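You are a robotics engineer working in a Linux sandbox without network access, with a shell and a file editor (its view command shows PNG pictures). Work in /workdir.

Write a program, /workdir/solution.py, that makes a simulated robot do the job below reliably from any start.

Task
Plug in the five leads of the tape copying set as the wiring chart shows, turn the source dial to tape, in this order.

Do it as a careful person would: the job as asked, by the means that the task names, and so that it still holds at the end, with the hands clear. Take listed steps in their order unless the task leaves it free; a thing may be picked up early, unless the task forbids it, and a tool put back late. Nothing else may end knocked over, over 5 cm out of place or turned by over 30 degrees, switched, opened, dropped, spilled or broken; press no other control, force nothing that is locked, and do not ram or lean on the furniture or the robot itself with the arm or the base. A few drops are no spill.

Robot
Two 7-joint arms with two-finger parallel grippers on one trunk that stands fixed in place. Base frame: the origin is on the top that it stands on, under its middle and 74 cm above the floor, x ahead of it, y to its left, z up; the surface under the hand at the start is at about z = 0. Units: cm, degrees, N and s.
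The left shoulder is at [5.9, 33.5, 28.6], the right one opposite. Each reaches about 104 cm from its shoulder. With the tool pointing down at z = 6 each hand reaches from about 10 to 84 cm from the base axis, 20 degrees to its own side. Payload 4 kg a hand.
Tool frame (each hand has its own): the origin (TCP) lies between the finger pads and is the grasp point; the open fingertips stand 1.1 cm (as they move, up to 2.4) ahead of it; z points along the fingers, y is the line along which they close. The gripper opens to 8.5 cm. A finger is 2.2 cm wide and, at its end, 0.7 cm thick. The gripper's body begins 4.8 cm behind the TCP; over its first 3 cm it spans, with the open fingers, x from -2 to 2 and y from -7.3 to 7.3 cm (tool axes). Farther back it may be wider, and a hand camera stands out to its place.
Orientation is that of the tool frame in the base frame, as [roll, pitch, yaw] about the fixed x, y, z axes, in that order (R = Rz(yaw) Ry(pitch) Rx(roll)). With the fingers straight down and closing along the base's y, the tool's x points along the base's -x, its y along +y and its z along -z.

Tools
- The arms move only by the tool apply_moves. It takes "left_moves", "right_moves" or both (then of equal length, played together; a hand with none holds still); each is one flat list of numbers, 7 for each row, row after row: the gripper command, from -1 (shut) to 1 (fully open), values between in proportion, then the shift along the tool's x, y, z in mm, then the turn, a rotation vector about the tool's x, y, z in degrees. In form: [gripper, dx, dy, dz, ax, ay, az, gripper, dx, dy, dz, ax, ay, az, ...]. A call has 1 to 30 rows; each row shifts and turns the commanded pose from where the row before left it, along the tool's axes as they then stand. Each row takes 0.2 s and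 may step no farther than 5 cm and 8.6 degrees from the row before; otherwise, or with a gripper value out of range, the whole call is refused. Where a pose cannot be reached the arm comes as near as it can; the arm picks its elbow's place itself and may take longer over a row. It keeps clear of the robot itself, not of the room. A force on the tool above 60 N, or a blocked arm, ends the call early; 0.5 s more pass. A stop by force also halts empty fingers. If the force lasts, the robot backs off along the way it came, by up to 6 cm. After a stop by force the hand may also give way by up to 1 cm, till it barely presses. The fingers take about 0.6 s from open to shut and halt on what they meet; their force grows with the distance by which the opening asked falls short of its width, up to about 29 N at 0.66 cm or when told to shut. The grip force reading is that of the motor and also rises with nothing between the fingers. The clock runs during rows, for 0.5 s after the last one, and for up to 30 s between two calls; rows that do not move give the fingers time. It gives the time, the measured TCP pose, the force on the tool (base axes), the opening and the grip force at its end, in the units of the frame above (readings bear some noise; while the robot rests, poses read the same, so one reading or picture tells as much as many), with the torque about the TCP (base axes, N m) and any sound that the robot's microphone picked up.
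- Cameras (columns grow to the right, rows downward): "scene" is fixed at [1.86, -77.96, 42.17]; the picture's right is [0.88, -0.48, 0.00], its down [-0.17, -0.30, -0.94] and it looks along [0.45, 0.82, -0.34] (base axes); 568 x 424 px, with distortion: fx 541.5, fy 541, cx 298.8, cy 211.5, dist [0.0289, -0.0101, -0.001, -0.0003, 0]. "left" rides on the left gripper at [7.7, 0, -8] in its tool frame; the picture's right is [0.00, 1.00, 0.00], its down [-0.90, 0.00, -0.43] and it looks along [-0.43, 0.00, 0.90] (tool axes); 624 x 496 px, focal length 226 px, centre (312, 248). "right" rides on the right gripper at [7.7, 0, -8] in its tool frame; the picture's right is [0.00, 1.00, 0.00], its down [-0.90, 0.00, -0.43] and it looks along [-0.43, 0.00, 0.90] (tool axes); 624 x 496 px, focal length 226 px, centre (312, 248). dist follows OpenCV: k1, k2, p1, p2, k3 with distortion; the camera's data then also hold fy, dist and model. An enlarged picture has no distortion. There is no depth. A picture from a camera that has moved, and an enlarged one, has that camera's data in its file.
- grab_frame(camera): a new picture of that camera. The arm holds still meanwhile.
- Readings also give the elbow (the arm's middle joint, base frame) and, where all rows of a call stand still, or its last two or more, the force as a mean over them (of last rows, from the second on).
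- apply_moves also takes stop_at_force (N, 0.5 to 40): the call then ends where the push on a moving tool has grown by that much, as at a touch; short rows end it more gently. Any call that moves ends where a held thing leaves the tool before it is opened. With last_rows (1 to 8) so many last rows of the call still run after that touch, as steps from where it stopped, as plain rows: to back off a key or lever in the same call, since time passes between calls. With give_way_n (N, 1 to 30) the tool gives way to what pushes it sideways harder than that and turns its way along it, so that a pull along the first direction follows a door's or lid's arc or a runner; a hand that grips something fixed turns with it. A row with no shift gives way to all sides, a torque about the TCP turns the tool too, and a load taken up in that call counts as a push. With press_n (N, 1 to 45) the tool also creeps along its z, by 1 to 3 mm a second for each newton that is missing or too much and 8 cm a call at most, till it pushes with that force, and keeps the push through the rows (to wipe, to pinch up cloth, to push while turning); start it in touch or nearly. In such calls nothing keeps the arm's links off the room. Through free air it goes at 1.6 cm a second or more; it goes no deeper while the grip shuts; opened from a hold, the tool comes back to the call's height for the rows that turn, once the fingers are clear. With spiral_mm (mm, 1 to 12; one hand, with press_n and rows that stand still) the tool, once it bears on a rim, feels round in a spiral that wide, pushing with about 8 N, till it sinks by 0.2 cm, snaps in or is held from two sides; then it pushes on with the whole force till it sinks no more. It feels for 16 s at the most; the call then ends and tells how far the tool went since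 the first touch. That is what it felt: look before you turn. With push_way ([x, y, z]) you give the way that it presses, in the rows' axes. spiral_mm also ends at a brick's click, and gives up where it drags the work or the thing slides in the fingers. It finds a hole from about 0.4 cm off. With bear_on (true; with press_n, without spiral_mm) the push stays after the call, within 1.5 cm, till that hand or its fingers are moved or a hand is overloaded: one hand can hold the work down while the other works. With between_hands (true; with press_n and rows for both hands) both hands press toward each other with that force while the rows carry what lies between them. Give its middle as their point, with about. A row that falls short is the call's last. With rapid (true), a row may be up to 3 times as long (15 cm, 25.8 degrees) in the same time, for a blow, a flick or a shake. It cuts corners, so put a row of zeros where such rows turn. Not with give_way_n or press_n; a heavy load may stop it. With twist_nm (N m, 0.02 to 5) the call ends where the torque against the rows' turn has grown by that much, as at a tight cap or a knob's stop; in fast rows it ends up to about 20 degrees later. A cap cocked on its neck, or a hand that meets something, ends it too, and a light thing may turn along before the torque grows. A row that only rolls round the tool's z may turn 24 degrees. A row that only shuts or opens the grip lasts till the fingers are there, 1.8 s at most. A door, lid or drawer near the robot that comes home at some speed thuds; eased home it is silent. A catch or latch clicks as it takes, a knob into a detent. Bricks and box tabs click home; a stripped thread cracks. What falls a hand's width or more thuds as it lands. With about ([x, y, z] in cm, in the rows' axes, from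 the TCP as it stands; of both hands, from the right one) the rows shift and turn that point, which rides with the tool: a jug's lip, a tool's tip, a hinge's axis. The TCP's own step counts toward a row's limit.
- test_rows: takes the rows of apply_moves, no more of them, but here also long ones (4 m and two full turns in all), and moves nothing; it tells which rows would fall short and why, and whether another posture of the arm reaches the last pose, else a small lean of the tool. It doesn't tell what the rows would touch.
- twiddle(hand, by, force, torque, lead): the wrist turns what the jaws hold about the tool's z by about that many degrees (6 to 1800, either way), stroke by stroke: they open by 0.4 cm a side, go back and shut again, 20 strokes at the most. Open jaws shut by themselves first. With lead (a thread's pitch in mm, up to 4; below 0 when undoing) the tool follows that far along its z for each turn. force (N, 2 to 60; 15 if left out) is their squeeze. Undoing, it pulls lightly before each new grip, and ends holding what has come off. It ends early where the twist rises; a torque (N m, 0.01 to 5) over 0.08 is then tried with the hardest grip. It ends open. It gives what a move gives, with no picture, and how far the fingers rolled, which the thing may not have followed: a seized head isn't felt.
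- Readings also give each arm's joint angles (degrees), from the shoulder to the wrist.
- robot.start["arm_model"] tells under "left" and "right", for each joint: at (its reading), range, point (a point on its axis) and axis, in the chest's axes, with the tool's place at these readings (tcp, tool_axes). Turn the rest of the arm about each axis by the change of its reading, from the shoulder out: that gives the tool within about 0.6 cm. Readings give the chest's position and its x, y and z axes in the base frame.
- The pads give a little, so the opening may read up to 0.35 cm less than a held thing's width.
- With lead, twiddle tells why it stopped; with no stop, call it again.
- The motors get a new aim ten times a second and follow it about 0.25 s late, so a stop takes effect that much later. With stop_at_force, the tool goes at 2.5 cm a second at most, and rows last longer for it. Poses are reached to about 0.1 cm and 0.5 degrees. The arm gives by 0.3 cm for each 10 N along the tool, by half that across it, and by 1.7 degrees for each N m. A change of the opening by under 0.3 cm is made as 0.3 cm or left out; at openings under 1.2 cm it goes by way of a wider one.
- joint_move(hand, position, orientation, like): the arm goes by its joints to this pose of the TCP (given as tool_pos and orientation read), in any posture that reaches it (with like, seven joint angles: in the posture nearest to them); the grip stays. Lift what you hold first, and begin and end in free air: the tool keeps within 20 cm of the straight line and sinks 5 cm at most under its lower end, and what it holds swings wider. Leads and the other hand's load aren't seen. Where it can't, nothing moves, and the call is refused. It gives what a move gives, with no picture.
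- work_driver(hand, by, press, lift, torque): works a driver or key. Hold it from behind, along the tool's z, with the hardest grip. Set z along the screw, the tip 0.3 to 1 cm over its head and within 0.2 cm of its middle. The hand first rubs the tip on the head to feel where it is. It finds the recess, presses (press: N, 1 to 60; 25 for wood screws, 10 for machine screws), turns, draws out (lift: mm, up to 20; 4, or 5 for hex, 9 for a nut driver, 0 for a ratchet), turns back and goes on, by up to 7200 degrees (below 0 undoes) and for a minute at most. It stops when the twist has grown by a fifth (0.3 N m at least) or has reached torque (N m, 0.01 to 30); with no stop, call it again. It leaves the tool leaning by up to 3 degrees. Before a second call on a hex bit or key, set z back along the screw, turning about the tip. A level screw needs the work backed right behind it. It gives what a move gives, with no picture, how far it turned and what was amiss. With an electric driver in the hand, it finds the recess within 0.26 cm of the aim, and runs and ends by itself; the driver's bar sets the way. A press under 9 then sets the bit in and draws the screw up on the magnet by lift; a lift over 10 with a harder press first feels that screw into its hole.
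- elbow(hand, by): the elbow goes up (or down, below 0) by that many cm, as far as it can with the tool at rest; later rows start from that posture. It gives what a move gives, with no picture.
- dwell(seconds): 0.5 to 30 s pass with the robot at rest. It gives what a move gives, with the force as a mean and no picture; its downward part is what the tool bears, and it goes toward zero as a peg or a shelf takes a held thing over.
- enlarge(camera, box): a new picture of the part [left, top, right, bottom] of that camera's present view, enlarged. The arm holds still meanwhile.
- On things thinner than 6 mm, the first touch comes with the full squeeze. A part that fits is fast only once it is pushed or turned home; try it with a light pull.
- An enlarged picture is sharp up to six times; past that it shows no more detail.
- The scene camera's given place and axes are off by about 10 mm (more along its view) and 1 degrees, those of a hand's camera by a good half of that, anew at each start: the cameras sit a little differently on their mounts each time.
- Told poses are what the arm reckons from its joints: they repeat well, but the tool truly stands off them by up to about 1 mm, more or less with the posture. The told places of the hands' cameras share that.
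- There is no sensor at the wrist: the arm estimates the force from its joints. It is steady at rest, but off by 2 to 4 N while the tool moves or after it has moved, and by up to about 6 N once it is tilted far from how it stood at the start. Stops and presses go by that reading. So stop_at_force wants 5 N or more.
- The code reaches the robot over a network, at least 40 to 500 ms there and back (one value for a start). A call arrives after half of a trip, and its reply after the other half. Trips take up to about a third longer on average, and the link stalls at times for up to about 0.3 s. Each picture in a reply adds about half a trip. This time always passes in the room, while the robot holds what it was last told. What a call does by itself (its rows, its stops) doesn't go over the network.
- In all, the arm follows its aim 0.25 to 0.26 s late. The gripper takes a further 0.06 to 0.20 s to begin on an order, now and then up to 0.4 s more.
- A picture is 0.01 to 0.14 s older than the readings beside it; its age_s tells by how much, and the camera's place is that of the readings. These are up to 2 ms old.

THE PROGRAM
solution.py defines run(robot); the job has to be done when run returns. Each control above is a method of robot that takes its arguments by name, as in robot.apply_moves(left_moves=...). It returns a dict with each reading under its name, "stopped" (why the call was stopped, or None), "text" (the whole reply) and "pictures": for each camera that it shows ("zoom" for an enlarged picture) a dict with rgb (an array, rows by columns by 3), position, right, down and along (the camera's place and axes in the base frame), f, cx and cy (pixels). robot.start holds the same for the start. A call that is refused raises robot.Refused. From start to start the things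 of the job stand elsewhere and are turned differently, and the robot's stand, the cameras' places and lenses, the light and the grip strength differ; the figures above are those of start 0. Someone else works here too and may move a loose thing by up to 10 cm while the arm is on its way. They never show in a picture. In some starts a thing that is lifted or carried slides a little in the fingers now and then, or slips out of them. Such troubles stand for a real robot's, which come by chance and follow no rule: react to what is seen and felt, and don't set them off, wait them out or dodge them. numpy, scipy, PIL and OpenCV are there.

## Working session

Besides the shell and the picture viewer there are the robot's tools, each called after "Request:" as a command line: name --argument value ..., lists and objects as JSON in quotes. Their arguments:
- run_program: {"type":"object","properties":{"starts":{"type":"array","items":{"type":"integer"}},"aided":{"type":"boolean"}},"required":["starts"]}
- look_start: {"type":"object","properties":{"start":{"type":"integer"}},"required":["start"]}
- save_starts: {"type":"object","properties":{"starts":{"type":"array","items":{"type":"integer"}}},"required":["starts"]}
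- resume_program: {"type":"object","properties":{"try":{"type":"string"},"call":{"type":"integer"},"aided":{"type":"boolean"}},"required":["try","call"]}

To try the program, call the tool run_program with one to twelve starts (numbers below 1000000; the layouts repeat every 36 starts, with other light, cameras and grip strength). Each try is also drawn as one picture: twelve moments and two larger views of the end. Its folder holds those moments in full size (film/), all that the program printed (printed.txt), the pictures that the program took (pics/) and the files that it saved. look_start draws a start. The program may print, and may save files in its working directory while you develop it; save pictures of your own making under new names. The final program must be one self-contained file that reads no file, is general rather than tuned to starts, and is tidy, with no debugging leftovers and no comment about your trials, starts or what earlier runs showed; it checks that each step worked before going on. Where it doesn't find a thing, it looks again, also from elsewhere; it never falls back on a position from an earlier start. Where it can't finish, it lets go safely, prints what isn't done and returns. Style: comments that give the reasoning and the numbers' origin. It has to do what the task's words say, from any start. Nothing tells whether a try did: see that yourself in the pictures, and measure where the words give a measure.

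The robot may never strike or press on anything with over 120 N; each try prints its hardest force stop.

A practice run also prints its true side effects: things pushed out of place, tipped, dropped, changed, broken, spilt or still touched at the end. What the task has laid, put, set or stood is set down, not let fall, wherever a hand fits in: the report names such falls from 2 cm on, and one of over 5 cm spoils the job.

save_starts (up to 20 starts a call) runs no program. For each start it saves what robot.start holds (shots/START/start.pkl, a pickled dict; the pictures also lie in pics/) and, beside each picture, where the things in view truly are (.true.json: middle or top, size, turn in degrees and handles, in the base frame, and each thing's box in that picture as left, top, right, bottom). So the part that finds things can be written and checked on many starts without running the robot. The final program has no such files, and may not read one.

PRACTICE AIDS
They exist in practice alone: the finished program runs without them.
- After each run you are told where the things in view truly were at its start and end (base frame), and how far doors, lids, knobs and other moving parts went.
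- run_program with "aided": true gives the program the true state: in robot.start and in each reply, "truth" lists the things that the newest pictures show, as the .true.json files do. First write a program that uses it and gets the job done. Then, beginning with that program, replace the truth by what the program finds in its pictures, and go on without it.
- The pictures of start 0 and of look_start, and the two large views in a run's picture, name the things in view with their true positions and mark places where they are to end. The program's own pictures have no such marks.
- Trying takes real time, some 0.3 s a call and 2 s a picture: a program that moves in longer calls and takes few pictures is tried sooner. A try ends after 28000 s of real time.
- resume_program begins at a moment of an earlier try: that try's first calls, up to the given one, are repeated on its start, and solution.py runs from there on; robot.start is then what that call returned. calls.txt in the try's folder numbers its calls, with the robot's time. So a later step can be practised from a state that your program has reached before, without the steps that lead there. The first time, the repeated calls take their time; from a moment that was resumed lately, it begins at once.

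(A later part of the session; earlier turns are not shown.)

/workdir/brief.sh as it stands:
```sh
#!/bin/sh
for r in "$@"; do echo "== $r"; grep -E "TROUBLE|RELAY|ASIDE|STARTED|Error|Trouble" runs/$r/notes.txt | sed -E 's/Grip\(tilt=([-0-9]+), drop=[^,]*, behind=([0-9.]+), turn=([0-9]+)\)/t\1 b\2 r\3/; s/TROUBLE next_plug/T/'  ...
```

Request:
run_program --starts '[37,40,42,44,47,50,51,52,57,63,64,68]'

```text
start 37: the program ran to its end; ended at 1061 s after 640 calls; force stops 0; side effects: none; picture: runs/029_start37/film.png
truly, at the start (base frame, cm): red lead middle [29.2, 21.1, 0.3]; red plug middle [40.9, 25.0, 0.6], turned -87.0 degrees; red plug middle [41.2, 18.6, 0.6], turned -87.0 degrees; yellow lead middle [22.8, 7.1, 0.3]; yellow plug middle [32.9, 13.7, 0.6], turned -72.0 degrees; yellow plug middle [34.8, 7.7, 0.6], turned -72.0 degrees; green lead middle [25.3, -9.3, 0.3]; green plug middle [37.1, -5.9, 0.6], turned -89.0 degrees; green plug middle [37.2, -12.3, 0.6], turned -89.0 degrees; white lead middle [27.4, -28.4, 0.3]; white plug middle [37.8, -22.5, 0.6], turned -77.0 degrees; white plug middle [39.9, -28.4, 0.6], turned -75.0 degrees; blue lead middle [26.5, -30.9, 0.5]; blue plug middle [39.3, -33.0, 0.5], turned -109.0 degrees; blue plug middle [35.0, -38.1, 0.5], turned -109.0 degrees; source dial middle [51.3, -11.2, 8.1], turned to 0.0 degrees (shut 0.0, open 120.0)
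truly, at the end (base frame, cm): red lead middle [34.3, -1.5, 1.9]; red plug middle [45.9, 4.2, 3.6], turned -90.0 degrees; red plug middle [45.8, -7.1, 3.6], turned -91.0 degrees; yellow lead middle [34.3, 24.2, 1.5]; yellow plug middle [45.6, 29.6, 3.6], turned -89.0 degrees; yellow plug middle [45.7, 20.0, 3.6], turned -90.0 degrees; green lead middle [34.9, -28.5, 1.7]; green plug middle [45.4, -18.7, 3.6], turned -91.0 degrees; green plug middle [45.9, -38.5, 3.6], turned -90.0 degrees; white lead middle [34.3, 2.1, 1.8]; white plug middle [45.9, 8.0, 3.6], turned -90.0 degrees; white plug middle [45.9, -3.5, 3.6], turned -91.0 degrees; blue lead middle [34.2, -20.5, 1.7]; blue plug middle [45.4, -14.8, 3.6], turned -91.0 degrees; blue plug middle [45.6, -26.5, 3.6], turned -90.0 degrees; source dial middle [52.8, -11.3, 8.1], turned to 120.0 degrees (shut 0.0, open 120.0)
truly, parts that move: source dial turns from 0 (shut) to 120 (open) degrees: 0 at the start, 0 to 120 on the way, 120 at the end
real 1267 seated 10 dial True started 0 troubles 0

start 40: the program ran to its end; ended at 1431 s after 751 calls; force stops 0; side effects: none; picture: runs/029_start40/film.png
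truly, at the start (base frame, cm): red lead middle [21.0, 28.3, 0.3]; red plug middle [33.3, 28.6, 0.6], turned -104.0 degrees; red plug middle [31.8, 22.4, 0.6], turned -104.0 degrees; yellow lead middle [18.7, 11.7, 0.3]; yellow plug middle [30.4, 9.0, 0.6], turned -118.0 degrees; yellow plug middle [27.4, 3.4, 0.6], turned -118.0 degrees; green lead middle [21.1, -12.9, 0.3]; green plug middle [28.7, -3.2, 0.6], turned -53.0 degrees; green plug middle [32.6, -8.3, 0.6], turned -53.0 degrees; white lead middle [24.6, -30.8, 0.3]; white plug middle [33.6, -22.4, 0.6], turned -62.0 degrees; white plug middle [36.6, -28.0, 0.6], turned -62.0 degrees; blue lead middle [22.3, -42.9, 0.3]; blue plug middle [29.9, -33.5, 0.5], turned -54.0 degrees; blue plug middle [33.6, -38.7, 0.5], turned -54.0 degrees; source dial middle [46.2, -12.8, 8.1], turned to 0.0 degrees (shut 0.0, open 120.0)
truly, at the end (base frame, cm): red lead middle [29.3, -3.1, 1.9]; red plug middle [40.8, 3.1, 3.6], turned -90.0 degrees; red plug middle [40.9, -9.0, 3.6], turned -90.0 degrees; yellow lead middle [29.3, 22.5, 1.7]; yellow plug middle [40.7, 27.0, 3.6], turned -90.0 degrees; yellow plug middle [40.7, 18.9, 3.6], turned -90.0 degrees; green lead middle [29.8, -29.7, 1.8]; green plug middle [40.9, -20.6, 3.6], turned -90.0 degrees; green plug middle [40.8, -39.2, 3.6], turned -90.0 degrees; white lead middle [29.4, 0.8, 1.8]; white plug middle [40.9, 6.9, 3.6], turned -90.0 degrees; white plug middle [40.9, -5.4, 3.6], turned -90.0 degrees; blue lead middle [29.3, -23.0, 1.8]; blue plug middle [40.6, -16.6, 3.6], turned -90.0 degrees; blue plug middle [40.4, -29.5, 3.6], turned -89.0 degrees; source dial middle [48.0, -13.0, 8.1], turned to 120.0 degrees (shut 0.0, open 120.0)
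truly, parts that move: source dial turns from 0 (shut) to 120 (open) degrees: 0 at the start, 0 to 120 on the way, 120 at the end
real 1585 seated 10 dial True started 0 troubles 0

start 42: the program ran to its end; ended at 1204 s after 688 calls; force stops 0; side effects: none; picture: runs/029_start42/film.png
truly, at the start (base frame, cm): red lead middle [16.6, 17.6, 0.3]; red plug middle [28.9, 17.2, 0.6], turned -107.0 degrees; red plug middle [27.0, 11.1, 0.6], turned -107.0 degrees; yellow lead middle [28.2, 6.0, 0.3]; yellow plug middle [40.1, 4.2, 0.6], turned -114.0 degrees; yellow plug middle [37.5, -1.7, 0.6], turned -114.0 degrees; green lead middle [27.9, -10.0, 0.3]; green plug middle [40.2, -9.9, 0.6], turned -105.0 degrees; green plug middle [38.6, -16.1, 0.6], turned -105.0 degrees; white lead middle [26.4, -21.0, 0.3]; white plug middle [38.6, -22.5, 0.6], turned -112.0 degrees; white plug middle [36.3, -28.5, 0.6], turned -112.0 degrees; blue lead middle [21.9, -33.1, 0.3]; blue plug middle [34.0, -33.8, 0.5], turned -109.0 degrees; blue plug middle [31.9, -39.9, 0.5], turned -109.0 degrees; source dial middle [51.7, -17.2, 8.1], turned to 0.0 degrees (shut 0.0, open 120.0)
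truly, at the end (base frame, cm): red lead middle [34.1, -7.0, 1.9]; red plug middle [45.9, -1.3, 3.6], turned -90.0 degrees; red plug middle [45.6, -12.7, 3.6], turned -92.0 degrees; yellow lead middle [34.4, 18.5, 1.6]; yellow plug middle [45.7, 23.5, 3.6], turned -90.0 degrees; yellow plug middle [45.7, 14.5, 3.6], turned -90.0 degrees; green lead middle [34.7, -33.6, 1.7]; green plug middle [45.3, -24.3, 3.6], turned -91.0 degrees; green plug middle [45.9, -43.3, 3.6], turned -91.0 degrees; white lead middle [34.2, -3.2, 1.8]; white plug middle [45.9, 2.5, 3.6], turned -90.0 degrees; white plug middle [45.7, -9.1, 3.6], turned -92.0 degrees; blue lead middle [34.2, -27.0, 1.8]; blue plug middle [45.1, -20.4, 3.6], turned -92.0 degrees; blue plug middle [45.7, -33.9, 3.6], turned -90.0 degrees; source dial middle [52.5, -16.9, 8.1], turned to 120.0 degrees (shut 0.0, open 120.0)
truly, parts that move: source dial turns from 0 (shut) to 120 (open) degrees: 0 at the start, 0 to 120 on the way, 120 at the end
real 1362 seated 10 dial True started 0 troubles 1

start 44: the program ran to its end; ended at 1143 s after 692 calls; force stops 0; side effects: none; picture: runs/029_start44/film.png
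truly, at the start (base frame, cm): red lead middle [23.3, 33.8, 0.3]; red plug middle [35.5, 32.2, 0.6], turned -112.0 degrees; red plug middle [33.0, 26.3, 0.6], turned -112.0 degrees; yellow lead middle [26.9, 21.7, 0.3]; yellow plug middle [38.2, 17.4, 0.6], turned -126.0 degrees; yellow plug middle [34.4, 12.2, 0.6], turned -126.0 degrees; green lead middle [25.8, -1.1, 0.4]; green plug middle [35.6, 6.5, 0.6], turned -62.0 degrees; green plug middle [37.9, 0.7, 0.6], turned -70.0 degrees; white lead middle [23.9, -2.1, 0.5]; white plug middle [36.2, -6.5, 0.6], turned -119.0 degrees; white plug middle [30.7, -11.6, 0.6], turned -129.0 degrees; blue lead middle [28.4, -23.1, 0.3]; blue plug middle [40.4, -24.7, 0.5], turned -113.0 degrees; blue plug middle [37.8, -30.6, 0.5], turned -113.0 degrees; source dial middle [52.9, -7.0, 8.1], turned to 0.0 degrees (shut 0.0, open 120.0)
truly, at the end (base frame, cm): red lead middle [34.4, 3.1, 1.9]; red plug middle [45.9, 9.4, 3.6], turned -90.0 degrees; red plug middle [45.9, -3.0, 3.6], turned -90.0 degrees; yellow lead middle [34.4, 29.7, 1.6]; yellow plug middle [45.7, 34.8, 3.6], turned -90.0 degrees; yellow plug middle [45.7, 25.2, 3.6], turned -90.0 degrees; green lead middle [35.0, -24.9, 1.8]; green plug middle [45.9, -14.6, 3.6], turned -90.0 degrees; green plug middle [45.6, -34.6, 3.6], turned -90.0 degrees; white lead middle [34.4, 7.0, 1.8]; white plug middle [45.9, 13.2, 3.6], turned -90.0 degrees; white plug middle [45.9, 0.6, 3.6], turned -90.0 degrees; blue lead middle [34.4, -17.1, 1.7]; blue plug middle [45.7, -10.7, 3.6], turned -90.0 degrees; blue plug middle [45.6, -23.8, 3.6], turned -90.0 degrees; source dial middle [53.0, -7.0, 8.1], turned to 120.0 degrees (shut 0.0, open 120.0)
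truly, parts that move: source dial turns from 0 (shut) to 120 (open) degrees: 0 at the start, 0 to 120 on the way, 120 at the end
real 1342 seated 10 dial True started 0 troubles 0

start 47: the program ran to its end; ended at 1170 s after 718 calls; force stops 0; side effects: none; picture: runs/029_start47/film.png
truly, at the start (base frame, cm): red lead middle [22.0, 28.4, 0.3]; red plug middle [31.7, 36.1, 0.6], turned -65.0 degrees; red plug middle [34.0, 30.4, 0.6], turned -67.0 degrees; yellow lead middle [21.5, 16.2, 0.5]; yellow plug middle [31.8, 21.6, 0.6], turned 120.0 degrees; yellow plug middle [32.3, 15.0, 0.6], turned 77.0 degrees; green lead middle [25.2, 0.2, 0.3]; green plug middle [34.3, 8.5, 0.6], turned -62.0 degrees; green plug middle [37.3, 2.8, 0.6], turned -62.0 degrees; white lead middle [27.6, -12.6, 0.3]; white plug middle [39.4, -9.0, 0.6], turned -88.0 degrees; white plug middle [39.6, -15.4, 0.6], turned -88.0 degrees; blue lead middle [23.2, -25.9, 0.3]; blue plug middle [34.7, -22.2, 0.5], turned -87.0 degrees; blue plug middle [34.9, -28.6, 0.5], turned -87.0 degrees; source dial middle [52.6, -1.8, 8.1], turned to 0.0 degrees (shut 0.0, open 120.0)
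truly, at the end (base frame, cm): red lead middle [34.3, 7.4, 1.9]; red plug middle [45.9, 12.8, 3.6], turned -90.0 degrees; red plug middle [45.9, 2.3, 3.6], turned -90.0 degrees; yellow lead middle [35.2, 32.4, 2.0]; yellow plug middle [45.7, 37.1, 3.6], turned 90.0 degrees; yellow plug middle [45.6, 28.6, 3.6], turned 90.0 degrees; green lead middle [34.9, -17.9, 1.7]; green plug middle [45.9, -9.3, 3.6], turned -90.0 degrees; green plug middle [45.9, -27.1, 3.6], turned -89.0 degrees; white lead middle [34.3, 11.4, 1.8]; white plug middle [45.9, 16.6, 3.6], turned -90.0 degrees; white plug middle [45.9, 5.9, 3.6], turned -90.0 degrees; blue lead middle [34.4, -10.9, 1.8]; blue plug middle [45.7, -5.4, 3.6], turned -89.0 degrees; blue plug middle [45.7, -16.6, 3.6], turned -91.0 degrees; source dial middle [53.0, -1.7, 8.1], turned to 120.0 degrees (shut 0.0, open 120.0)
truly, parts that move: source dial turns from 0 (shut) to 120 (open) degrees: 0 at the start, 0 to 120 on the way, 120 at the end
real 1349 seated 10 dial True started 0 troubles 0

start 50: the program ran to its end; ended at 1958 s after 1270 calls; force stops 0; side effects: none; picture: runs/029_start50/film.png
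truly, at the start (base frame, cm): red lead middle [21.9, 31.3, 0.3]; red plug middle [33.8, 28.3, 0.6], turned -119.0 degrees; red plug middle [30.7, 22.7, 0.6], turned -119.0 degrees; yellow lead middle [26.7, 13.3, 0.3]; yellow plug middle [38.9, 14.1, 0.6], turned -101.0 degrees; yellow plug middle [37.2, 7.8, 0.7], turned -98.0 degrees; green lead middle [29.7, 5.4, 0.3]; green plug middle [41.6, 2.8, 0.6], turned -116.0 degrees; green plug middle [38.8, -3.0, 0.6], turned -119.0 degrees; white lead middle [25.1, -9.7, 0.3]; white plug middle [36.9, -13.2, 0.6], turned -121.0 degrees; white plug middle [33.6, -18.7, 0.6], turned -121.0 degrees; blue lead middle [30.2, -30.9, 0.3]; blue plug middle [41.4, -26.5, 0.5], turned -84.0 degrees; blue plug middle [42.1, -32.8, 0.5], turned -84.0 degrees; source dial middle [52.9, -7.0, 8.1], turned to 0.0 degrees (shut 0.0, open 120.0)
truly, at the end (base frame, cm): red lead middle [33.0, 3.0, 1.6]; red plug middle [42.7, 10.2, 3.4], turned -95.0 degrees; red plug middle [45.9, -3.0, 3.6], turned -90.0 degrees; yellow lead middle [34.1, 30.0, 1.6]; yellow plug middle [45.6, 33.8, 3.7], turned -91.0 degrees; yellow plug middle [45.2, 25.8, 3.6], turned -96.0 degrees; green lead middle [35.0, -23.8, 1.7]; green plug middle [45.9, -14.6, 3.6], turned -90.0 degrees; green plug middle [45.9, -33.4, 3.6], turned -92.0 degrees; white lead middle [33.6, 7.1, 1.8]; white plug middle [44.1, 13.8, 3.6], turned -96.0 degrees; white plug middle [45.9, 0.6, 3.6], turned -90.0 degrees; blue lead middle [34.3, -16.6, 1.7]; blue plug middle [45.6, -10.8, 3.5], turned -88.0 degrees; blue plug middle [45.6, -23.0, 3.6], turned -92.0 degrees; source dial middle [53.0, -7.0, 8.1], turned to 0.0 degrees (shut 0.0, open 120.0)
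truly, parts that move: source dial turns from 0 (shut) to 120 (open) degrees: 0 at the start, 0 to 0 on the way, 0 at the end
real 2094 seated 9 dial False started 0 troubles 18

start 51: the program ran to its end; ended at 1414 s after 747 calls; force stops 0; side effects: none; picture: runs/029_start51/film.png
truly, at the start (base frame, cm): red lead middle [21.2, 19.8, 0.3]; red plug middle [30.1, 28.9, 0.6], turned -61.0 degrees; red plug middle [32.5, 22.8, 0.6], turned -55.0 degrees; yellow lead middle [17.2, 10.5, 0.4]; yellow plug middle [26.9, 18.0, 0.6], turned -64.0 degrees; yellow plug middle [28.9, 12.1, 0.6], turned -66.0 degrees; green lead middle [20.1, -5.3, 0.3]; green plug middle [28.2, 3.9, 0.6], turned -56.0 degrees; green plug middle [31.7, -1.4, 0.6], turned -56.0 degrees; white lead middle [22.1, -18.9, 0.3]; white plug middle [31.7, -11.4, 0.6], turned -69.0 degrees; white plug middle [34.4, -17.2, 0.6], turned -67.0 degrees; blue lead middle [15.0, -21.7, 0.4]; blue plug middle [27.3, -23.3, 0.6], turned -111.0 degrees; blue plug middle [24.1, -28.7, 0.5], turned -108.0 degrees; source dial middle [46.8, -7.6, 8.1], turned to 0.0 degrees (shut 0.0, open 120.0)
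truly, at the end (base frame, cm): red lead middle [29.4, 2.7, 1.9]; red plug middle [40.9, 9.2, 3.6], turned -90.0 degrees; red plug middle [40.9, -3.5, 3.6], turned -90.0 degrees; yellow lead middle [29.4, 28.5, 1.6]; yellow plug middle [40.7, 33.0, 3.6], turned -91.0 degrees; yellow plug middle [40.7, 25.0, 3.6], turned -90.0 degrees; green lead middle [29.9, -24.0, 1.7]; green plug middle [40.9, -15.1, 3.6], turned -90.0 degrees; green plug middle [40.9, -33.5, 3.6], turned -90.0 degrees; white lead middle [29.4, 6.5, 1.8]; white plug middle [40.9, 12.9, 3.6], turned -90.0 degrees; white plug middle [40.9, 0.1, 3.6], turned -90.0 degrees; blue lead middle [29.4, -17.0, 1.8]; blue plug middle [40.7, -11.1, 3.6], turned -90.0 degrees; blue plug middle [40.7, -23.2, 3.6], turned -90.0 degrees; source dial middle [48.0, -7.5, 8.1], turned to 120.0 degrees (shut 0.0, open 120.0)
truly, parts that move: source dial turns from 0 (shut) to 120 (open) degrees: 0 at the start, 0 to 120 on the way, 120 at the end
real 1509 seated 10 dial True started 0 troubles 0

start 52: the program ran to its end; ended at 1438 s after 741 calls; force stops 0; side effects: none; picture: runs/029_start52/film.png
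truly, at the start (base frame, cm): red lead middle [22.4, 35.1, 0.3]; red plug middle [33.1, 41.1, 0.6], turned -76.0 degrees; red plug middle [34.7, 34.9, 0.6], turned -76.0 degrees; yellow lead middle [25.3, 13.3, 0.3]; yellow plug middle [33.4, 22.2, 0.6], turned -57.0 degrees; yellow plug middle [36.8, 16.8, 0.6], turned -58.0 degrees; green lead middle [19.2, -0.3, 0.3]; green plug middle [27.3, 8.5, 0.6], turned -60.0 degrees; green plug middle [32.5, 0.7, 0.6], turned -76.0 degrees; white lead middle [22.1, -10.5, 0.3]; white plug middle [34.4, -11.0, 0.6], turned -107.0 degrees; white plug middle [32.5, -17.1, 0.6], turned -107.0 degrees; blue lead middle [22.9, -24.2, 0.3]; blue plug middle [34.8, -25.9, 0.5], turned -114.0 degrees; blue plug middle [32.2, -31.8, 0.5], turned -114.0 degrees; source dial middle [47.2, -2.8, 8.1], turned to 0.0 degrees (shut 0.0, open 120.0)
truly, at the end (base frame, cm): red lead middle [29.4, 7.4, 1.9]; red plug middle [40.9, 13.7, 3.6], turned -90.0 degrees; red plug middle [40.9, 1.3, 3.6], turned -90.0 degrees; yellow lead middle [29.4, 33.8, 1.6]; yellow plug middle [40.7, 39.3, 3.6], turned -88.0 degrees; yellow plug middle [40.7, 29.5, 3.6], turned -90.0 degrees; green lead middle [35.0, -19.1, 2.4]; green plug middle [40.9, -10.3, 3.6], turned -90.0 degrees; green plug middle [40.9, -29.1, 3.6], turned -90.0 degrees; white lead middle [29.4, 11.2, 1.8]; white plug middle [40.9, 17.5, 3.6], turned -90.0 degrees; white plug middle [40.9, 4.9, 3.6], turned -90.0 degrees; blue lead middle [29.4, -11.5, 1.6]; blue plug middle [40.7, -6.4, 3.6], turned -90.0 degrees; blue plug middle [40.6, -17.9, 3.6], turned -92.0 degrees; source dial middle [48.0, -2.7, 8.1], turned to 120.0 degrees (shut 0.0, open 120.0)
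truly, parts that move: source dial turns from 0 (shut) to 120 (open) degrees: 0 at the start, 0 to 120 on the way, 120 at the end
real 1538 seated 10 dial True started 0 troubles 0

start 57: the program ran to its end; ended at 1255 s after 700 calls; force stops 0; side effects: none; picture: runs/029_start57/film.png
truly, at the start (base frame, cm): red lead middle [27.5, 42.6, 0.3]; red plug middle [39.7, 43.1, 0.6], turned -103.0 degrees; red plug middle [38.3, 36.9, 0.6], turned -103.0 degrees; yellow lead middle [24.7, 15.7, 0.3]; yellow plug middle [33.9, 23.5, 0.6], turned -65.0 degrees; yellow plug middle [36.6, 17.7, 0.6], turned -65.0 degrees; green lead middle [24.5, 1.7, 0.3]; green plug middle [33.2, 10.3, 0.6], turned -60.0 degrees; green plug middle [36.4, 4.8, 0.6], turned -60.0 degrees; white lead middle [26.1, -8.1, 0.3]; white plug middle [35.5, -0.8, 0.6], turned -69.0 degrees; white plug middle [38.7, -6.5, 0.6], turned -69.0 degrees; blue lead middle [25.2, -12.5, 0.5]; blue plug middle [36.9, -16.2, 0.5], turned -125.0 degrees; blue plug middle [33.0, -21.3, 0.5], turned -122.0 degrees; source dial middle [50.9, 2.7, 8.1], turned to 0.0 degrees (shut 0.0, open 120.0)
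truly, at the end (base frame, cm): red lead middle [34.2, 12.9, 1.9]; red plug middle [45.9, 18.7, 3.6], turned -90.0 degrees; red plug middle [45.8, 7.2, 3.6], turned -91.0 degrees; yellow lead middle [34.4, 38.0, 1.6]; yellow plug middle [45.7, 42.5, 3.6], turned -88.0 degrees; yellow plug middle [45.7, 34.5, 3.6], turned -90.0 degrees; green lead middle [34.6, -13.3, 1.7]; green plug middle [45.5, -4.4, 3.6], turned -91.0 degrees; green plug middle [45.7, -22.5, 3.6], turned -90.0 degrees; white lead middle [34.3, 16.7, 1.8]; white plug middle [45.9, 22.5, 3.6], turned -90.0 degrees; white plug middle [45.8, 10.8, 3.6], turned -91.0 degrees; blue lead middle [34.2, -6.3, 1.7]; blue plug middle [45.3, -0.5, 3.6], turned -91.0 degrees; blue plug middle [45.6, -12.3, 3.6], turned -92.0 degrees; source dial middle [52.7, 3.0, 8.1], turned to 120.0 degrees (shut 0.0, open 120.0)
truly, parts that move: source dial turns from 0 (shut) to 120 (open) degrees: 0 at the start, 0 to 120 on the way, 120 at the end
real 1410 seated 10 dial True started 0 troubles 1

start 63: the program ran to its end; ended at 1089 s after 648 calls; force stops 0; side effects: none; picture: runs/029_start63/film.png
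truly, at the start (base frame, cm): red lead middle [28.8, 27.4, 0.3]; red plug middle [41.1, 28.3, 0.6], turned -101.0 degrees; red plug middle [39.9, 22.0, 0.6], turned -101.0 degrees; yellow lead middle [26.8, 11.1, 0.3]; yellow plug middle [38.6, 13.6, 0.6], turned -94.0 degrees; yellow plug middle [38.2, 7.2, 0.6], turned -94.0 degrees; green lead middle [24.9, -12.6, 0.3]; green plug middle [35.1, -5.6, 0.6], turned -70.0 degrees; green plug middle [37.2, -11.7, 0.6], turned -69.0 degrees; white lead middle [23.2, -19.9, 0.4]; white plug middle [35.2, -17.9, 0.6], turned -91.0 degrees; white plug middle [34.9, -21.0, 0.6], turned -89.0 degrees; blue lead middle [25.8, -24.9, 0.3]; blue plug middle [37.2, -27.9, 0.5], turned -118.0 degrees; blue plug middle [34.6, -33.4, 0.5], turned -120.0 degrees; source dial middle [52.9, -12.0, 8.1], turned to 0.0 degrees (shut 0.0, open 120.0)
truly, at the end (base frame, cm): red lead middle [34.3, -2.6, 1.9]; red plug middle [45.9, 2.9, 3.6], turned -90.0 degrees; red plug middle [45.9, -7.9, 3.6], turned -90.0 degrees; yellow lead middle [34.4, 22.5, 1.6]; yellow plug middle [45.6, 27.5, 3.6], turned -88.0 degrees; yellow plug middle [45.7, 18.7, 3.6], turned -90.0 degrees; green lead middle [34.9, -28.3, 1.7]; green plug middle [45.8, -19.5, 3.6], turned -90.0 degrees; green plug middle [45.9, -37.8, 3.6], turned -91.0 degrees; white lead middle [34.3, 1.3, 1.8]; white plug middle [45.9, 6.7, 3.6], turned -90.0 degrees; white plug middle [45.9, -4.3, 3.6], turned -90.0 degrees; blue lead middle [34.4, -22.2, 1.8]; blue plug middle [45.6, -15.6, 3.6], turned -90.0 degrees; blue plug middle [45.7, -29.0, 3.6], turned -91.0 degrees; source dial middle [52.9, -12.0, 8.1], turned to 120.0 degrees (shut 0.0, open 120.0)
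truly, parts that move: source dial turns from 0 (shut) to 120 (open) degrees: 0 at the start, 0 to 120 on the way, 120 at the end
real 1290 seated 10 dial True started 0 troubles 0

start 64: the program ran to its end; ended at 1269 s after 678 calls; force stops 0; side effects: none; picture: runs/029_start64/film.png
truly, at the start (base frame, cm): red lead middle [28.0, 21.4, 0.4]; red plug middle [37.4, 29.0, 0.6], turned -69.0 degrees; red plug middle [40.3, 23.2, 0.6], turned -66.0 degrees; yellow lead middle [24.2, 16.6, 0.3]; yellow plug middle [35.8, 12.3, 0.6], turned -123.0 degrees; yellow plug middle [31.5, 7.3, 0.6], turned -125.0 degrees; green lead middle [24.8, -0.5, 0.3]; green plug middle [36.9, 1.7, 0.6], turned -94.0 degrees; green plug middle [36.4, -4.7, 0.6], turned -94.0 degrees; white lead middle [23.2, -15.3, 0.3]; white plug middle [35.0, -11.8, 0.6], turned -88.0 degrees; white plug middle [35.2, -18.1, 0.6], turned -88.0 degrees; blue lead middle [21.6, -28.8, 0.3]; blue plug middle [32.2, -23.2, 0.5], turned -78.0 degrees; blue plug middle [33.6, -29.5, 0.5], turned -78.0 degrees; source dial middle [52.9, -7.0, 8.1], turned to 0.0 degrees (shut 0.0, open 120.0)
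truly, at the end (base frame, cm): red lead middle [35.7, 2.4, 2.1]; red plug middle [45.9, 8.5, 3.6], turned 90.0 degrees; red plug middle [45.9, -3.0, 3.6], turned 90.0 degrees; yellow lead middle [34.3, 28.2, 1.6]; yellow plug middle [45.5, 33.0, 3.6], turned -90.0 degrees; yellow plug middle [45.7, 24.3, 3.6], turned -90.0 degrees; green lead middle [34.8, -23.1, 1.7]; green plug middle [45.9, -14.6, 3.6], turned -90.0 degrees; green plug middle [45.9, -32.1, 3.6], turned -90.0 degrees; white lead middle [34.3, 6.4, 1.8]; white plug middle [45.9, 12.3, 3.6], turned -90.0 degrees; white plug middle [45.9, 0.6, 3.6], turned -90.0 degrees; blue lead middle [34.3, -16.7, 1.8]; blue plug middle [45.6, -10.7, 3.6], turned -89.0 degrees; blue plug middle [45.6, -23.0, 3.6], turned -92.0 degrees; source dial middle [53.0, -7.0, 8.1], turned to 120.0 degrees (shut 0.0, open 120.0)
truly, parts that move: source dial turns from 0 (shut) to 120 (open) degrees: 0 at the start, 0 to 120 on the way, 120 at the end
real 1474 seated 10 dial True started 0 troubles 0

start 68: the program ran to its end; ended at 1523 s after 840 calls; force stops 0; side effects: none; picture: runs/029_start68/film.png
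truly, at the start (base frame, cm): red lead middle [9.5, 16.4, 0.3]; red plug middle [20.2, 22.8, 0.6], turned -67.0 degrees; red plug middle [20.0, 20.5, 0.6], turned -55.0 degrees; yellow lead middle [19.4, 9.8, 0.3]; yellow plug middle [31.2, 12.1, 0.6], turned -96.0 degrees; yellow plug middle [30.9, 5.7, 0.6], turned -95.0 degrees; green lead middle [18.4, -4.2, 0.5]; green plug middle [29.0, -0.6, 0.6], turned 116.0 degrees; green plug middle [29.5, -8.6, 0.6], turned 66.0 degrees; white lead middle [19.9, -18.5, 0.3]; white plug middle [32.2, -18.9, 0.6], turned -99.0 degrees; white plug middle [30.2, -24.9, 0.6], turned -109.0 degrees; blue lead middle [22.3, -39.0, 0.3]; blue plug middle [32.8, -33.1, 0.5], turned -76.0 degrees; blue plug middle [34.3, -39.3, 0.5], turned -76.0 degrees; source dial middle [47.2, -11.4, 8.1], turned to 0.0 degrees (shut 0.0, open 120.0)
truly, at the end (base frame, cm): red lead middle [29.3, -2.3, 1.9]; red plug middle [40.9, 3.5, 3.6], turned -90.0 degrees; red plug middle [40.9, -7.3, 3.6], turned -90.0 degrees; yellow lead middle [29.3, 23.3, 1.6]; yellow plug middle [40.6, 28.4, 3.6], turned -90.0 degrees; yellow plug middle [40.7, 19.3, 3.6], turned -90.0 degrees; green lead middle [32.3, -28.0, 2.3]; green plug middle [40.9, -19.0, 3.6], turned 90.0 degrees; green plug middle [40.9, -37.6, 3.6], turned 90.0 degrees; white lead middle [29.3, 2.0, 1.8]; white plug middle [40.9, 7.3, 3.6], turned -90.0 degrees; white plug middle [40.9, -3.7, 3.6], turned -90.0 degrees; blue lead middle [29.4, -21.2, 1.9]; blue plug middle [40.6, -15.1, 3.6], turned -90.0 degrees; blue plug middle [40.7, -27.7, 3.6], turned -90.0 degrees; source dial middle [48.0, -11.4, 8.1], turned to 120.0 degrees (shut 0.0, open 120.0)
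truly, parts that move: source dial turns from 0 (shut) to 120 (open) degrees: 0 at the start, 0 to 120 on the way, 120 at the end
real 1621 seated 10 dial True started 0 troubles 2
```

```bash
cd /workdir && ./brief.sh 029_start42 029_start57 029_start68 029_start50; grep -v "   step" runs/029_start50/notes.txt | cut -c1-170 | head -120
```

```text
== 029_start42
183 ASIDE green right t0 b1.68 r0 cost 0.1 upper [51, 51] 0
194 T Unreachable('the right arm does not reach all the way from [ 40. -10.   5.]')
202 ASIDE green right t0 b1.68 r0 cost 0.2 upper [51, 51] 1
227 ASIDE yellow left t0 b1.68 r0 cost 0.2 upper [51, 51] 1
512 RELAY blue right t-10 b1.68 r0 [ 33.1  -40.56   0.5 ] yaw -56 to [ 40.04 -33.12   0.5 ] -0.0 cost 2.0 of 64
== 029_start57
175 ASIDE green right t0 b1.68 r0 cost 0.1 upper [51, 51] 0
203 ASIDE yellow left t0 b1.68 r0 cost 0.2 upper [51, 51] 1
214 T Unreachable('the left arm does not reach all the way from [36. 18.  5.]')
222 ASIDE yellow left t0 b1.68 r0 cost 0.5 upper [51, 51] 0
== 029_start68
190 ASIDE green right t0 b1.68 r0 cost 0.2 upper [49, 49] 1
215 ASIDE yellow left t0 b1.68 r0 cost 0.3 upper [49, 49] 1
364 T Trouble('the fingers met something 0.2 cm above the table')
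393 T Trouble('the fingers met something 0.8 cm above the table')
401 RELAY red right t0 b1.68 r0 [21.03 21.06  0.6 ] yaw 35 to [ 32.14 -10.22   0.6 ] 0.0 cost 5.7 of 164
558 RELAY yellow left t-10 b1.68 r0 [27.82 48.68  0.6 ] yaw 76 to [32.14 27.27  0.6 ] 0.0 cost 3.0 of 79
== 029_start50
164 ASIDE green right t0 b1.68 r0 cost 0.1 upper [14, 33] 1
189 ASIDE yellow left t0 b1.68 r0 cost 0.3 upper [50, 50] 0
360 T Trouble('the red plug slipped out of the fingers')
393 T Trouble("the left hand ended 8.3 cm off its goal (stopped in row 1 (left hand): the force on the tool changed by as much as was asked;
400 RELAY red left t10 b1.68 r0 [46.77  9.24  0.6 ] yaw 1 to [40.04  4.55  0.6 ] 0.0 cost 1.4 of 31
412 T Trouble("the left hand ended 7.8 cm off its goal (stopped in row 2 (left hand): the force on the tool changed by as much as was asked;
444 T Trouble("the right hand ended 8.1 cm off its goal (stopped in row 1 (right hand): the force on the tool changed by as much as was aske
451 RELAY red right t0 b2.4 r0 [46.43  9.5   0.6 ] yaw 0 to [40.12  4.61  0.6 ] 0.0 cost 3.2 of 83
463 T Trouble("the right hand ended 7.7 cm off its goal (stopped in row 1 (right hand): the force on the tool changed by as much as was aske
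493 T Trouble("the left hand ended 8.3 cm off its goal (stopped in row 1 (left hand): the force on the tool changed by as much as was asked;
919 T Trouble("the left hand ended 8.2 cm off its goal (stopped in row 1 (left hand): the force on the tool changed by as much as was asked;
949 T Trouble("the right hand ended 8.2 cm off its goal (stopped in row 1 (right hand): the force on the tool changed by as much as was aske
956 RELAY red right t0 b2.4 r180 [45.63  9.62  0.6 ] yaw -2 to [39.82  4.68  0.6 ] 0.0 cost 5.5 of 97
968 T Trouble("the right hand ended 7.5 cm off its goal (stopped in row 2 (right hand): the force on the tool changed by as much as was aske
998 T Trouble("the left hand ended 8.0 cm off its goal (stopped in row 2 (left hand): the force on the tool changed by as much as was asked;
1005 RELAY red left t0 b2.4 r0 [45.53  9.62  0.6 ] yaw -3 to [39.77  4.6   0.6 ] 0.0 cost 7.8 of 117
1017 T Trouble("the left hand ended 7.4 cm off its goal (stopped in row 2 (left hand): the force on the tool changed by as much as was asked
1048 T Trouble("the right hand ended 8.1 cm off its goal (stopped in row 1 (right hand): the force on the tool changed by as much as was ask
1105 T Trouble("the left hand ended 8.1 cm off its goal (stopped in row 1 (left hand): the force on the tool changed by as much as was asked
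1135 T Trouble("the right hand ended 7.8 cm off its goal (stopped in row 1 (right hand): the force on the tool changed by as much as was ask
1142 RELAY red right t10 b2.4 r0 [45.2   9.84  0.6 ] yaw -4 to [39.72  7.15  0.6 ] 0.0 cost 9.0 of 119
1154 T Trouble("the right hand ended 6.0 cm off its goal (stopped in row 2 (right hand): the force on the tool changed by as much as was ask
1185 T Trouble("the left hand ended 7.9 cm off its goal (stopped in row 2 (left hand): the force on the tool changed by as much as was asked
1192 RELAY red left t0 b2.4 r0 [44.89  9.9   0.6 ] yaw -6 to [39.66  7.15  0.6 ] 0.0 cost 11.2 of 119
1204 T Trouble("the left hand ended 5.7 cm off its goal (stopped in row 2 (left hand): the force on the tool changed by as much as was asked
1235 T Trouble("the right hand ended 8.0 cm off its goal (stopped in row 1 (right hand): the force on the tool changed by as much as was ask
21 converter [47.2 -7.   3.6] 0.0 0.8245099782943726
40 socket cassette player REC R [44.44 17.46  3.84] yaw -0.7 pattern 0.0 like 0.90 share 1.00
45 nudged cassette player at -5.9 slant 0 gone 2.3
50 nudged cassette player at 5.9 slant 0 gone 2.7
55 nudged cassette player at -5.9 slant 0 gone 2.8
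64 socket cassette player REC R [47.12 17.38  3.79] yaw -0.3 pattern 0.0 like 0.90 share 1.00
71 socket battery pack 9V OUT [45.11 33.68  3.7 ] yaw 0.6 pattern 0.0 like 0.81 share 0.96
76 nudged battery pack at 0.0 slant 0 gone 2.1
85 socket battery pack 9V OUT [47.13 33.74  3.67] yaw 0.2 pattern 0.6 like 0.80 share 0.65
123 socket audio converter MIC [47.07 -6.78  3.65] yaw -0.0 pattern 0.0 like 0.82 share 1.00
130 socket small speaker IN [ 46.9  -33.4    3.66] yaw 0.1 pattern 0.0 like 0.78 share 1.00
137 socket disk drive DATA [ 45.94 -23.99   3.59] yaw 4.3 pattern 0.0 like 0.70 share 1.00
142 nudged disk drive at 0.0 slant 0 gone 1.0
147 nudged disk drive at 1.7 slant 50 gone 0.9
156 socket disk drive DATA [ 47.06 -23.02   3.6 ] yaw -0.4 pattern -0.3 like 0.76 share 0.99
164 ASIDE green right Grip(tilt=0, drop=0.5, behind=1.68, turn=0) cost 0.1 upper [14, 33] 1
170 stereo [38.8  -2.92  0.56] dip -1.0 apart 41 [0.95, 0.96]
170 plug [39.94 -3.55  0.6 ] yaw -29 dip -0
175 picked gap 1.19 high 0.02 grip 33.6
189 ASIDE yellow left Grip(tilt=0, drop=0.5, behind=1.68, turn=0) cost 0.3 upper [50, 50] 0
198 stereo [39.03 14.06  0.77] dip -2.1 apart 40 [0.93, 0.95]
198 plug [40.32 13.89  0.6 ] yaw -7 dip -0
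203 picked gap 1.15 high 0.01 grip 33.1
216 PLAN right white ('cassette player', 'PLAY L') 9 cost 0.4
224 socket cassette player PLAY L [47.17 12.9   3.6 ] yaw 0.0 pattern 0.0 like 0.88 share 1.00
230 stereo [ 36.96 -13.1    0.72] dip -1.0 apart 41 [0.87, 0.93]
230 plug [ 38.08 -13.78   0.6 ] yaw -31 dip -0
235 picked gap 1.19 high 0.01 grip 33.8
237 held -0.22 gap 1.19
240 pushed short 0.13 higher 0.06 [-0.4, -0.1, -2.6] True
241 DONE ('cassette player', 'PLAY L') [1.9, 0.6, -3.5] [-0.14 -0.05 -0.04]
247 PLAN right white ('audio converter', 'IN L') 9 cost 1.2
255 socket audio converter IN L [47.03  0.63  3.58] yaw 0.0 pattern 0.0 like 0.83 share 1.00
261 stereo [ 32.71 -14.57   0.71] dip -1.0 apart 41 [0.83, 0.92]
261 plug [ 33.07 -15.82   0.6 ] yaw -74 dip -0
266 picked gap 1.19 high -0.05 grip 33.5
268 held -0.11 gap 1.19
271 pushed short 0.09 higher 0.06 [-0.4, -1.8, 0.0] True
272 DONE ('audio converter', 'IN L') [2.7, 0.6, -3.1] [-0.1  -0.01  0.01]
281 PLAN right red ('audio converter', 'IN R') 9 cost 0.6
292 socket audio converter IN R [47.1  -2.9   3.62] yaw -0.3 pattern 0.0 like 0.79 share 1.00
298 stereo [30.72 22.82  0.52] dip -0.0 apart 35 [0.96, 0.97]
298 plug [31.85 22.19  0.6 ] yaw -29 dip -0
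303 picked gap 1.19 high -0.10 grip 33.8
305 held -0.21 gap 1.19
308 pushed short 0.57 higher 0.06 [-0.9, 0.2, -0.9] False
314 DONE ('audio converter', 'IN R') [1.7, -0.3, -2.2] [-0.15 -0.09 -0.  ]
323 PLAN right red ('cassette player', 'PLAY R') 9 cost 1.0
334 socket cassette player PLAY R [47.15  9.11  3.6 ] yaw 0.1 pattern 0.0 like 0.86 share 1.00
340 stereo [33.51 24.62  0.66] dip -1.0 apart 42 [0.97, 0.95]
340 plug [33.95 25.84  0.6 ] yaw 70 dip -0
345 picked gap 1.19 high -0.01 grip 34.0
347 held -0.38 gap 1.19
350 pushed short 0.73 higher 0.06 [-1.1, -0.3, -0.8] False
360 TROUBLE next_plug Trouble('the red plug slipped out of the fingers')
369 PLAN left red ('cassette player', 'PLAY R') 9 cost 0.3
378 socket cassette player PLAY R [47.04  9.09  3.76] yaw 0.8 pattern 2.0 like 0.51 share 0.79
387 stereo [45.26  9.1   3.62] dip -0.0 apart 20 [0.91, 0.91]
387 plug [46.56  9.1   3.5 ] yaw 0 dip -0
392 picked gap 1.15 high 0.05 grip 33.3
393 TROUBLE next_plug Trouble("the left hand ended 8.3 cm off its goal (stopped in row 1 (left hand): the force on the tool changed by as much as was asked; the commanded
400 RELAY red left Grip(tilt=10, drop=np.float64(0.3089870045663766), behind=1.68, turn=0) [46.77  9.24  0.6 ] yaw 1 to [40.04  4.55  0.6 ] 0.0 cost 1.4 of 31
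406 stereo [45.11  9.17  3.86] dip -4.6 apart 44 [0.89, 0.88]
406 plug [46.41  9.18  3.85] yaw 0 dip -5
411 picked gap 1.19 high 0.05 grip 33.8
412 TROUBLE next_plug Trouble("the left hand ended 7.8 cm off its goal (stopped in row 2 (left hand): the force on the tool changed by as much as was asked; the commanded
419 PLAN right red ('cassette player', 'PLAY R') 9 cost 1.3
432 socket cassette player PLAY R [46.73  9.34  3.59] yaw -3.7 pattern -2.0 like 0.76 share 0.81
438 stereo [44.9   9.34  3.62] dip -1.1 apart 38 [0.91, 0.9]
438 plug [46.2   9.33  3.5 ] yaw -0 dip -0
443 picked gap 1.19 high -0.05 grip 34.0
444 TROUBLE next_plug Trouble("the right hand ended 8.1 cm off its goal (stopped in row 1 (right hand): the force on the tool changed by as much as was asked; the command
451 RELAY red right Grip(tilt=0, drop=0.5, behind=2.4, turn=0) [46.43  9.5   0.6 ] yaw 0 to [40.12  4.61  0.6 ] 0.0 cost 3.2 of 83
457 stereo [44.55  9.51  3.61] dip -1.8 apart 44 [0.88, 0.9]
457 plug [45.85  9.5   3.49] yaw -1 dip -0
462 picked gap 1.15 high -0.02 grip 33.8
463 TROUBLE next_plug Trouble("the right hand ended 7.7 cm off its goal (stopped in row 1 (right hand): the force on the tool changed by as much as was asked; the command
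470 PLAN left red ('cassette player', 'PLAY R') 6 cost 3.5
481 socket cassette player PLAY R [46.16  9.43  3.75] yaw -2.6 pattern -3.0 like 0.73 share 0.84
487 stereo [44.33  9.49  3.78] dip -1.0 apart 40 [0.9, 0.91]
487 plug [45.63  9.48  3.66] yaw -0 dip -0
492 picked gap 1.15 high -0.05 grip 33.9
493 TROUBLE next_plug Trouble("the left hand ended 8.3 cm off its goal (stopped in row 1 (left hand): the force on the tool changed by as much as was asked; the commanded
500 PLAN left yellow ('cassette player', '9V IN') 3 cost 0.9
508 socket cassette player 9V IN [46.9  25.35  3.79] yaw -3.4 pattern -3.0 like 0.71 share 1.00
514 stereo [35.01 46.77  0.77] dip -2.1 apart 40 [0.95, 0.94]
514 plug [36.23 47.22  0.6 ] yaw 20 dip -0
519 picked gap 1.19 high 0.03 grip 33.7
521 held -0.03 gap 1.19
524 pushed short -0.10 higher 0.06 [-3.4, 0.1, -0.4] True
525 DONE ('cassette player', '9V IN') [0.3, 0.2, -2.8] [0.1  0.02 0.05]
531 PLAN left yellow ('battery pack', '9V OUT') 9 cost 0.6
539 socket battery pack 9V OUT [47.12 33.77  3.74] yaw 0.3 pattern 0.2 like 0.77 share 1.00
544 nudged battery pack at 2.2 slant 45 gone 0.2
553 socket battery pack 9V OUT [47.14 33.89  3.71] yaw -0.4 pattern -3.4 like 0.79 share 0.91
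558 nudged battery pack at 2.2 slant 45 gone 0.1
567 socket battery pack 9V OUT [47.05 33.98  3.76] yaw -1.1 pattern -3.4 like 0.79 share 1.00
572 nudged battery pack at 2.2 slant 45 gone 0.3
581 socket battery pack 9V OUT [47.01 34.06  3.74] yaw -1.5 pattern -3.4 like 0.71 share 0.96
587 stereo [36.64 53.1   0.89] dip 2.1 apart 40 [0.95, 0.92]
587 plug [37.28 54.23  0.6 ] yaw 61 dip 0
592 picked gap 1.19 high 0.02 grip 33.7
594 held -0.19 gap 1.19
597 pushed short 0.38 higher 0.06 [-3.4, -0.1, -1.3] False
611 DONE ('battery pack', '9V OUT') [-1.9, -0.1, -3.3] [ 0.08 -0.2   0.05]
620 PLAN right blue ('audio converter', 'DATA') 9 cost 0.5
628 socket audio converter DATA [ 47.01 -10.59   3.65] yaw -1.0 pattern -0.3 like 0.82 share 1.00
634 stereo [ 41.6  -26.33   0.56] dip -2.0 apart 41 [0.9, 0.89]
634 plug [ 42.89 -26.17   0.5 ] yaw 7 dip -0
639 picked gap 1.69 high -0.05 grip 33.7
641 held -0.35 gap 1.69
644 pushed short 0.89 higher 0.06 [-0.4, -1.5, -0.7] False
647 pushed short 0.65 higher 0.26 [-0.9, -1.6, -0.3] False
653 DONE ('audio converter', 'DATA') [0.1, -1.7, -2.7] [-0.09 -0.09  0.3 ]
659 PLAN right blue ('disk drive', 'DATA') 9 cost 0.5
667 socket disk drive DATA [ 47.06 -23.05   3.63] yaw -0.8 pattern -0.4 like 0.90 share 1.00
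672 nudged disk drive at 1.7 slant 51 gone 0.3
681 socket disk drive DATA [ 47.03 -23.03   3.65] yaw -0.4 pattern -3.4 like 0.85 share 0.97
686 nudged disk drive at 1.7 slant 50 gone 0.3
695 socket disk drive DATA [ 47.04 -22.95   3.6 ] yaw -0.9 pattern -3.4 like 0.81 share 1.00
```

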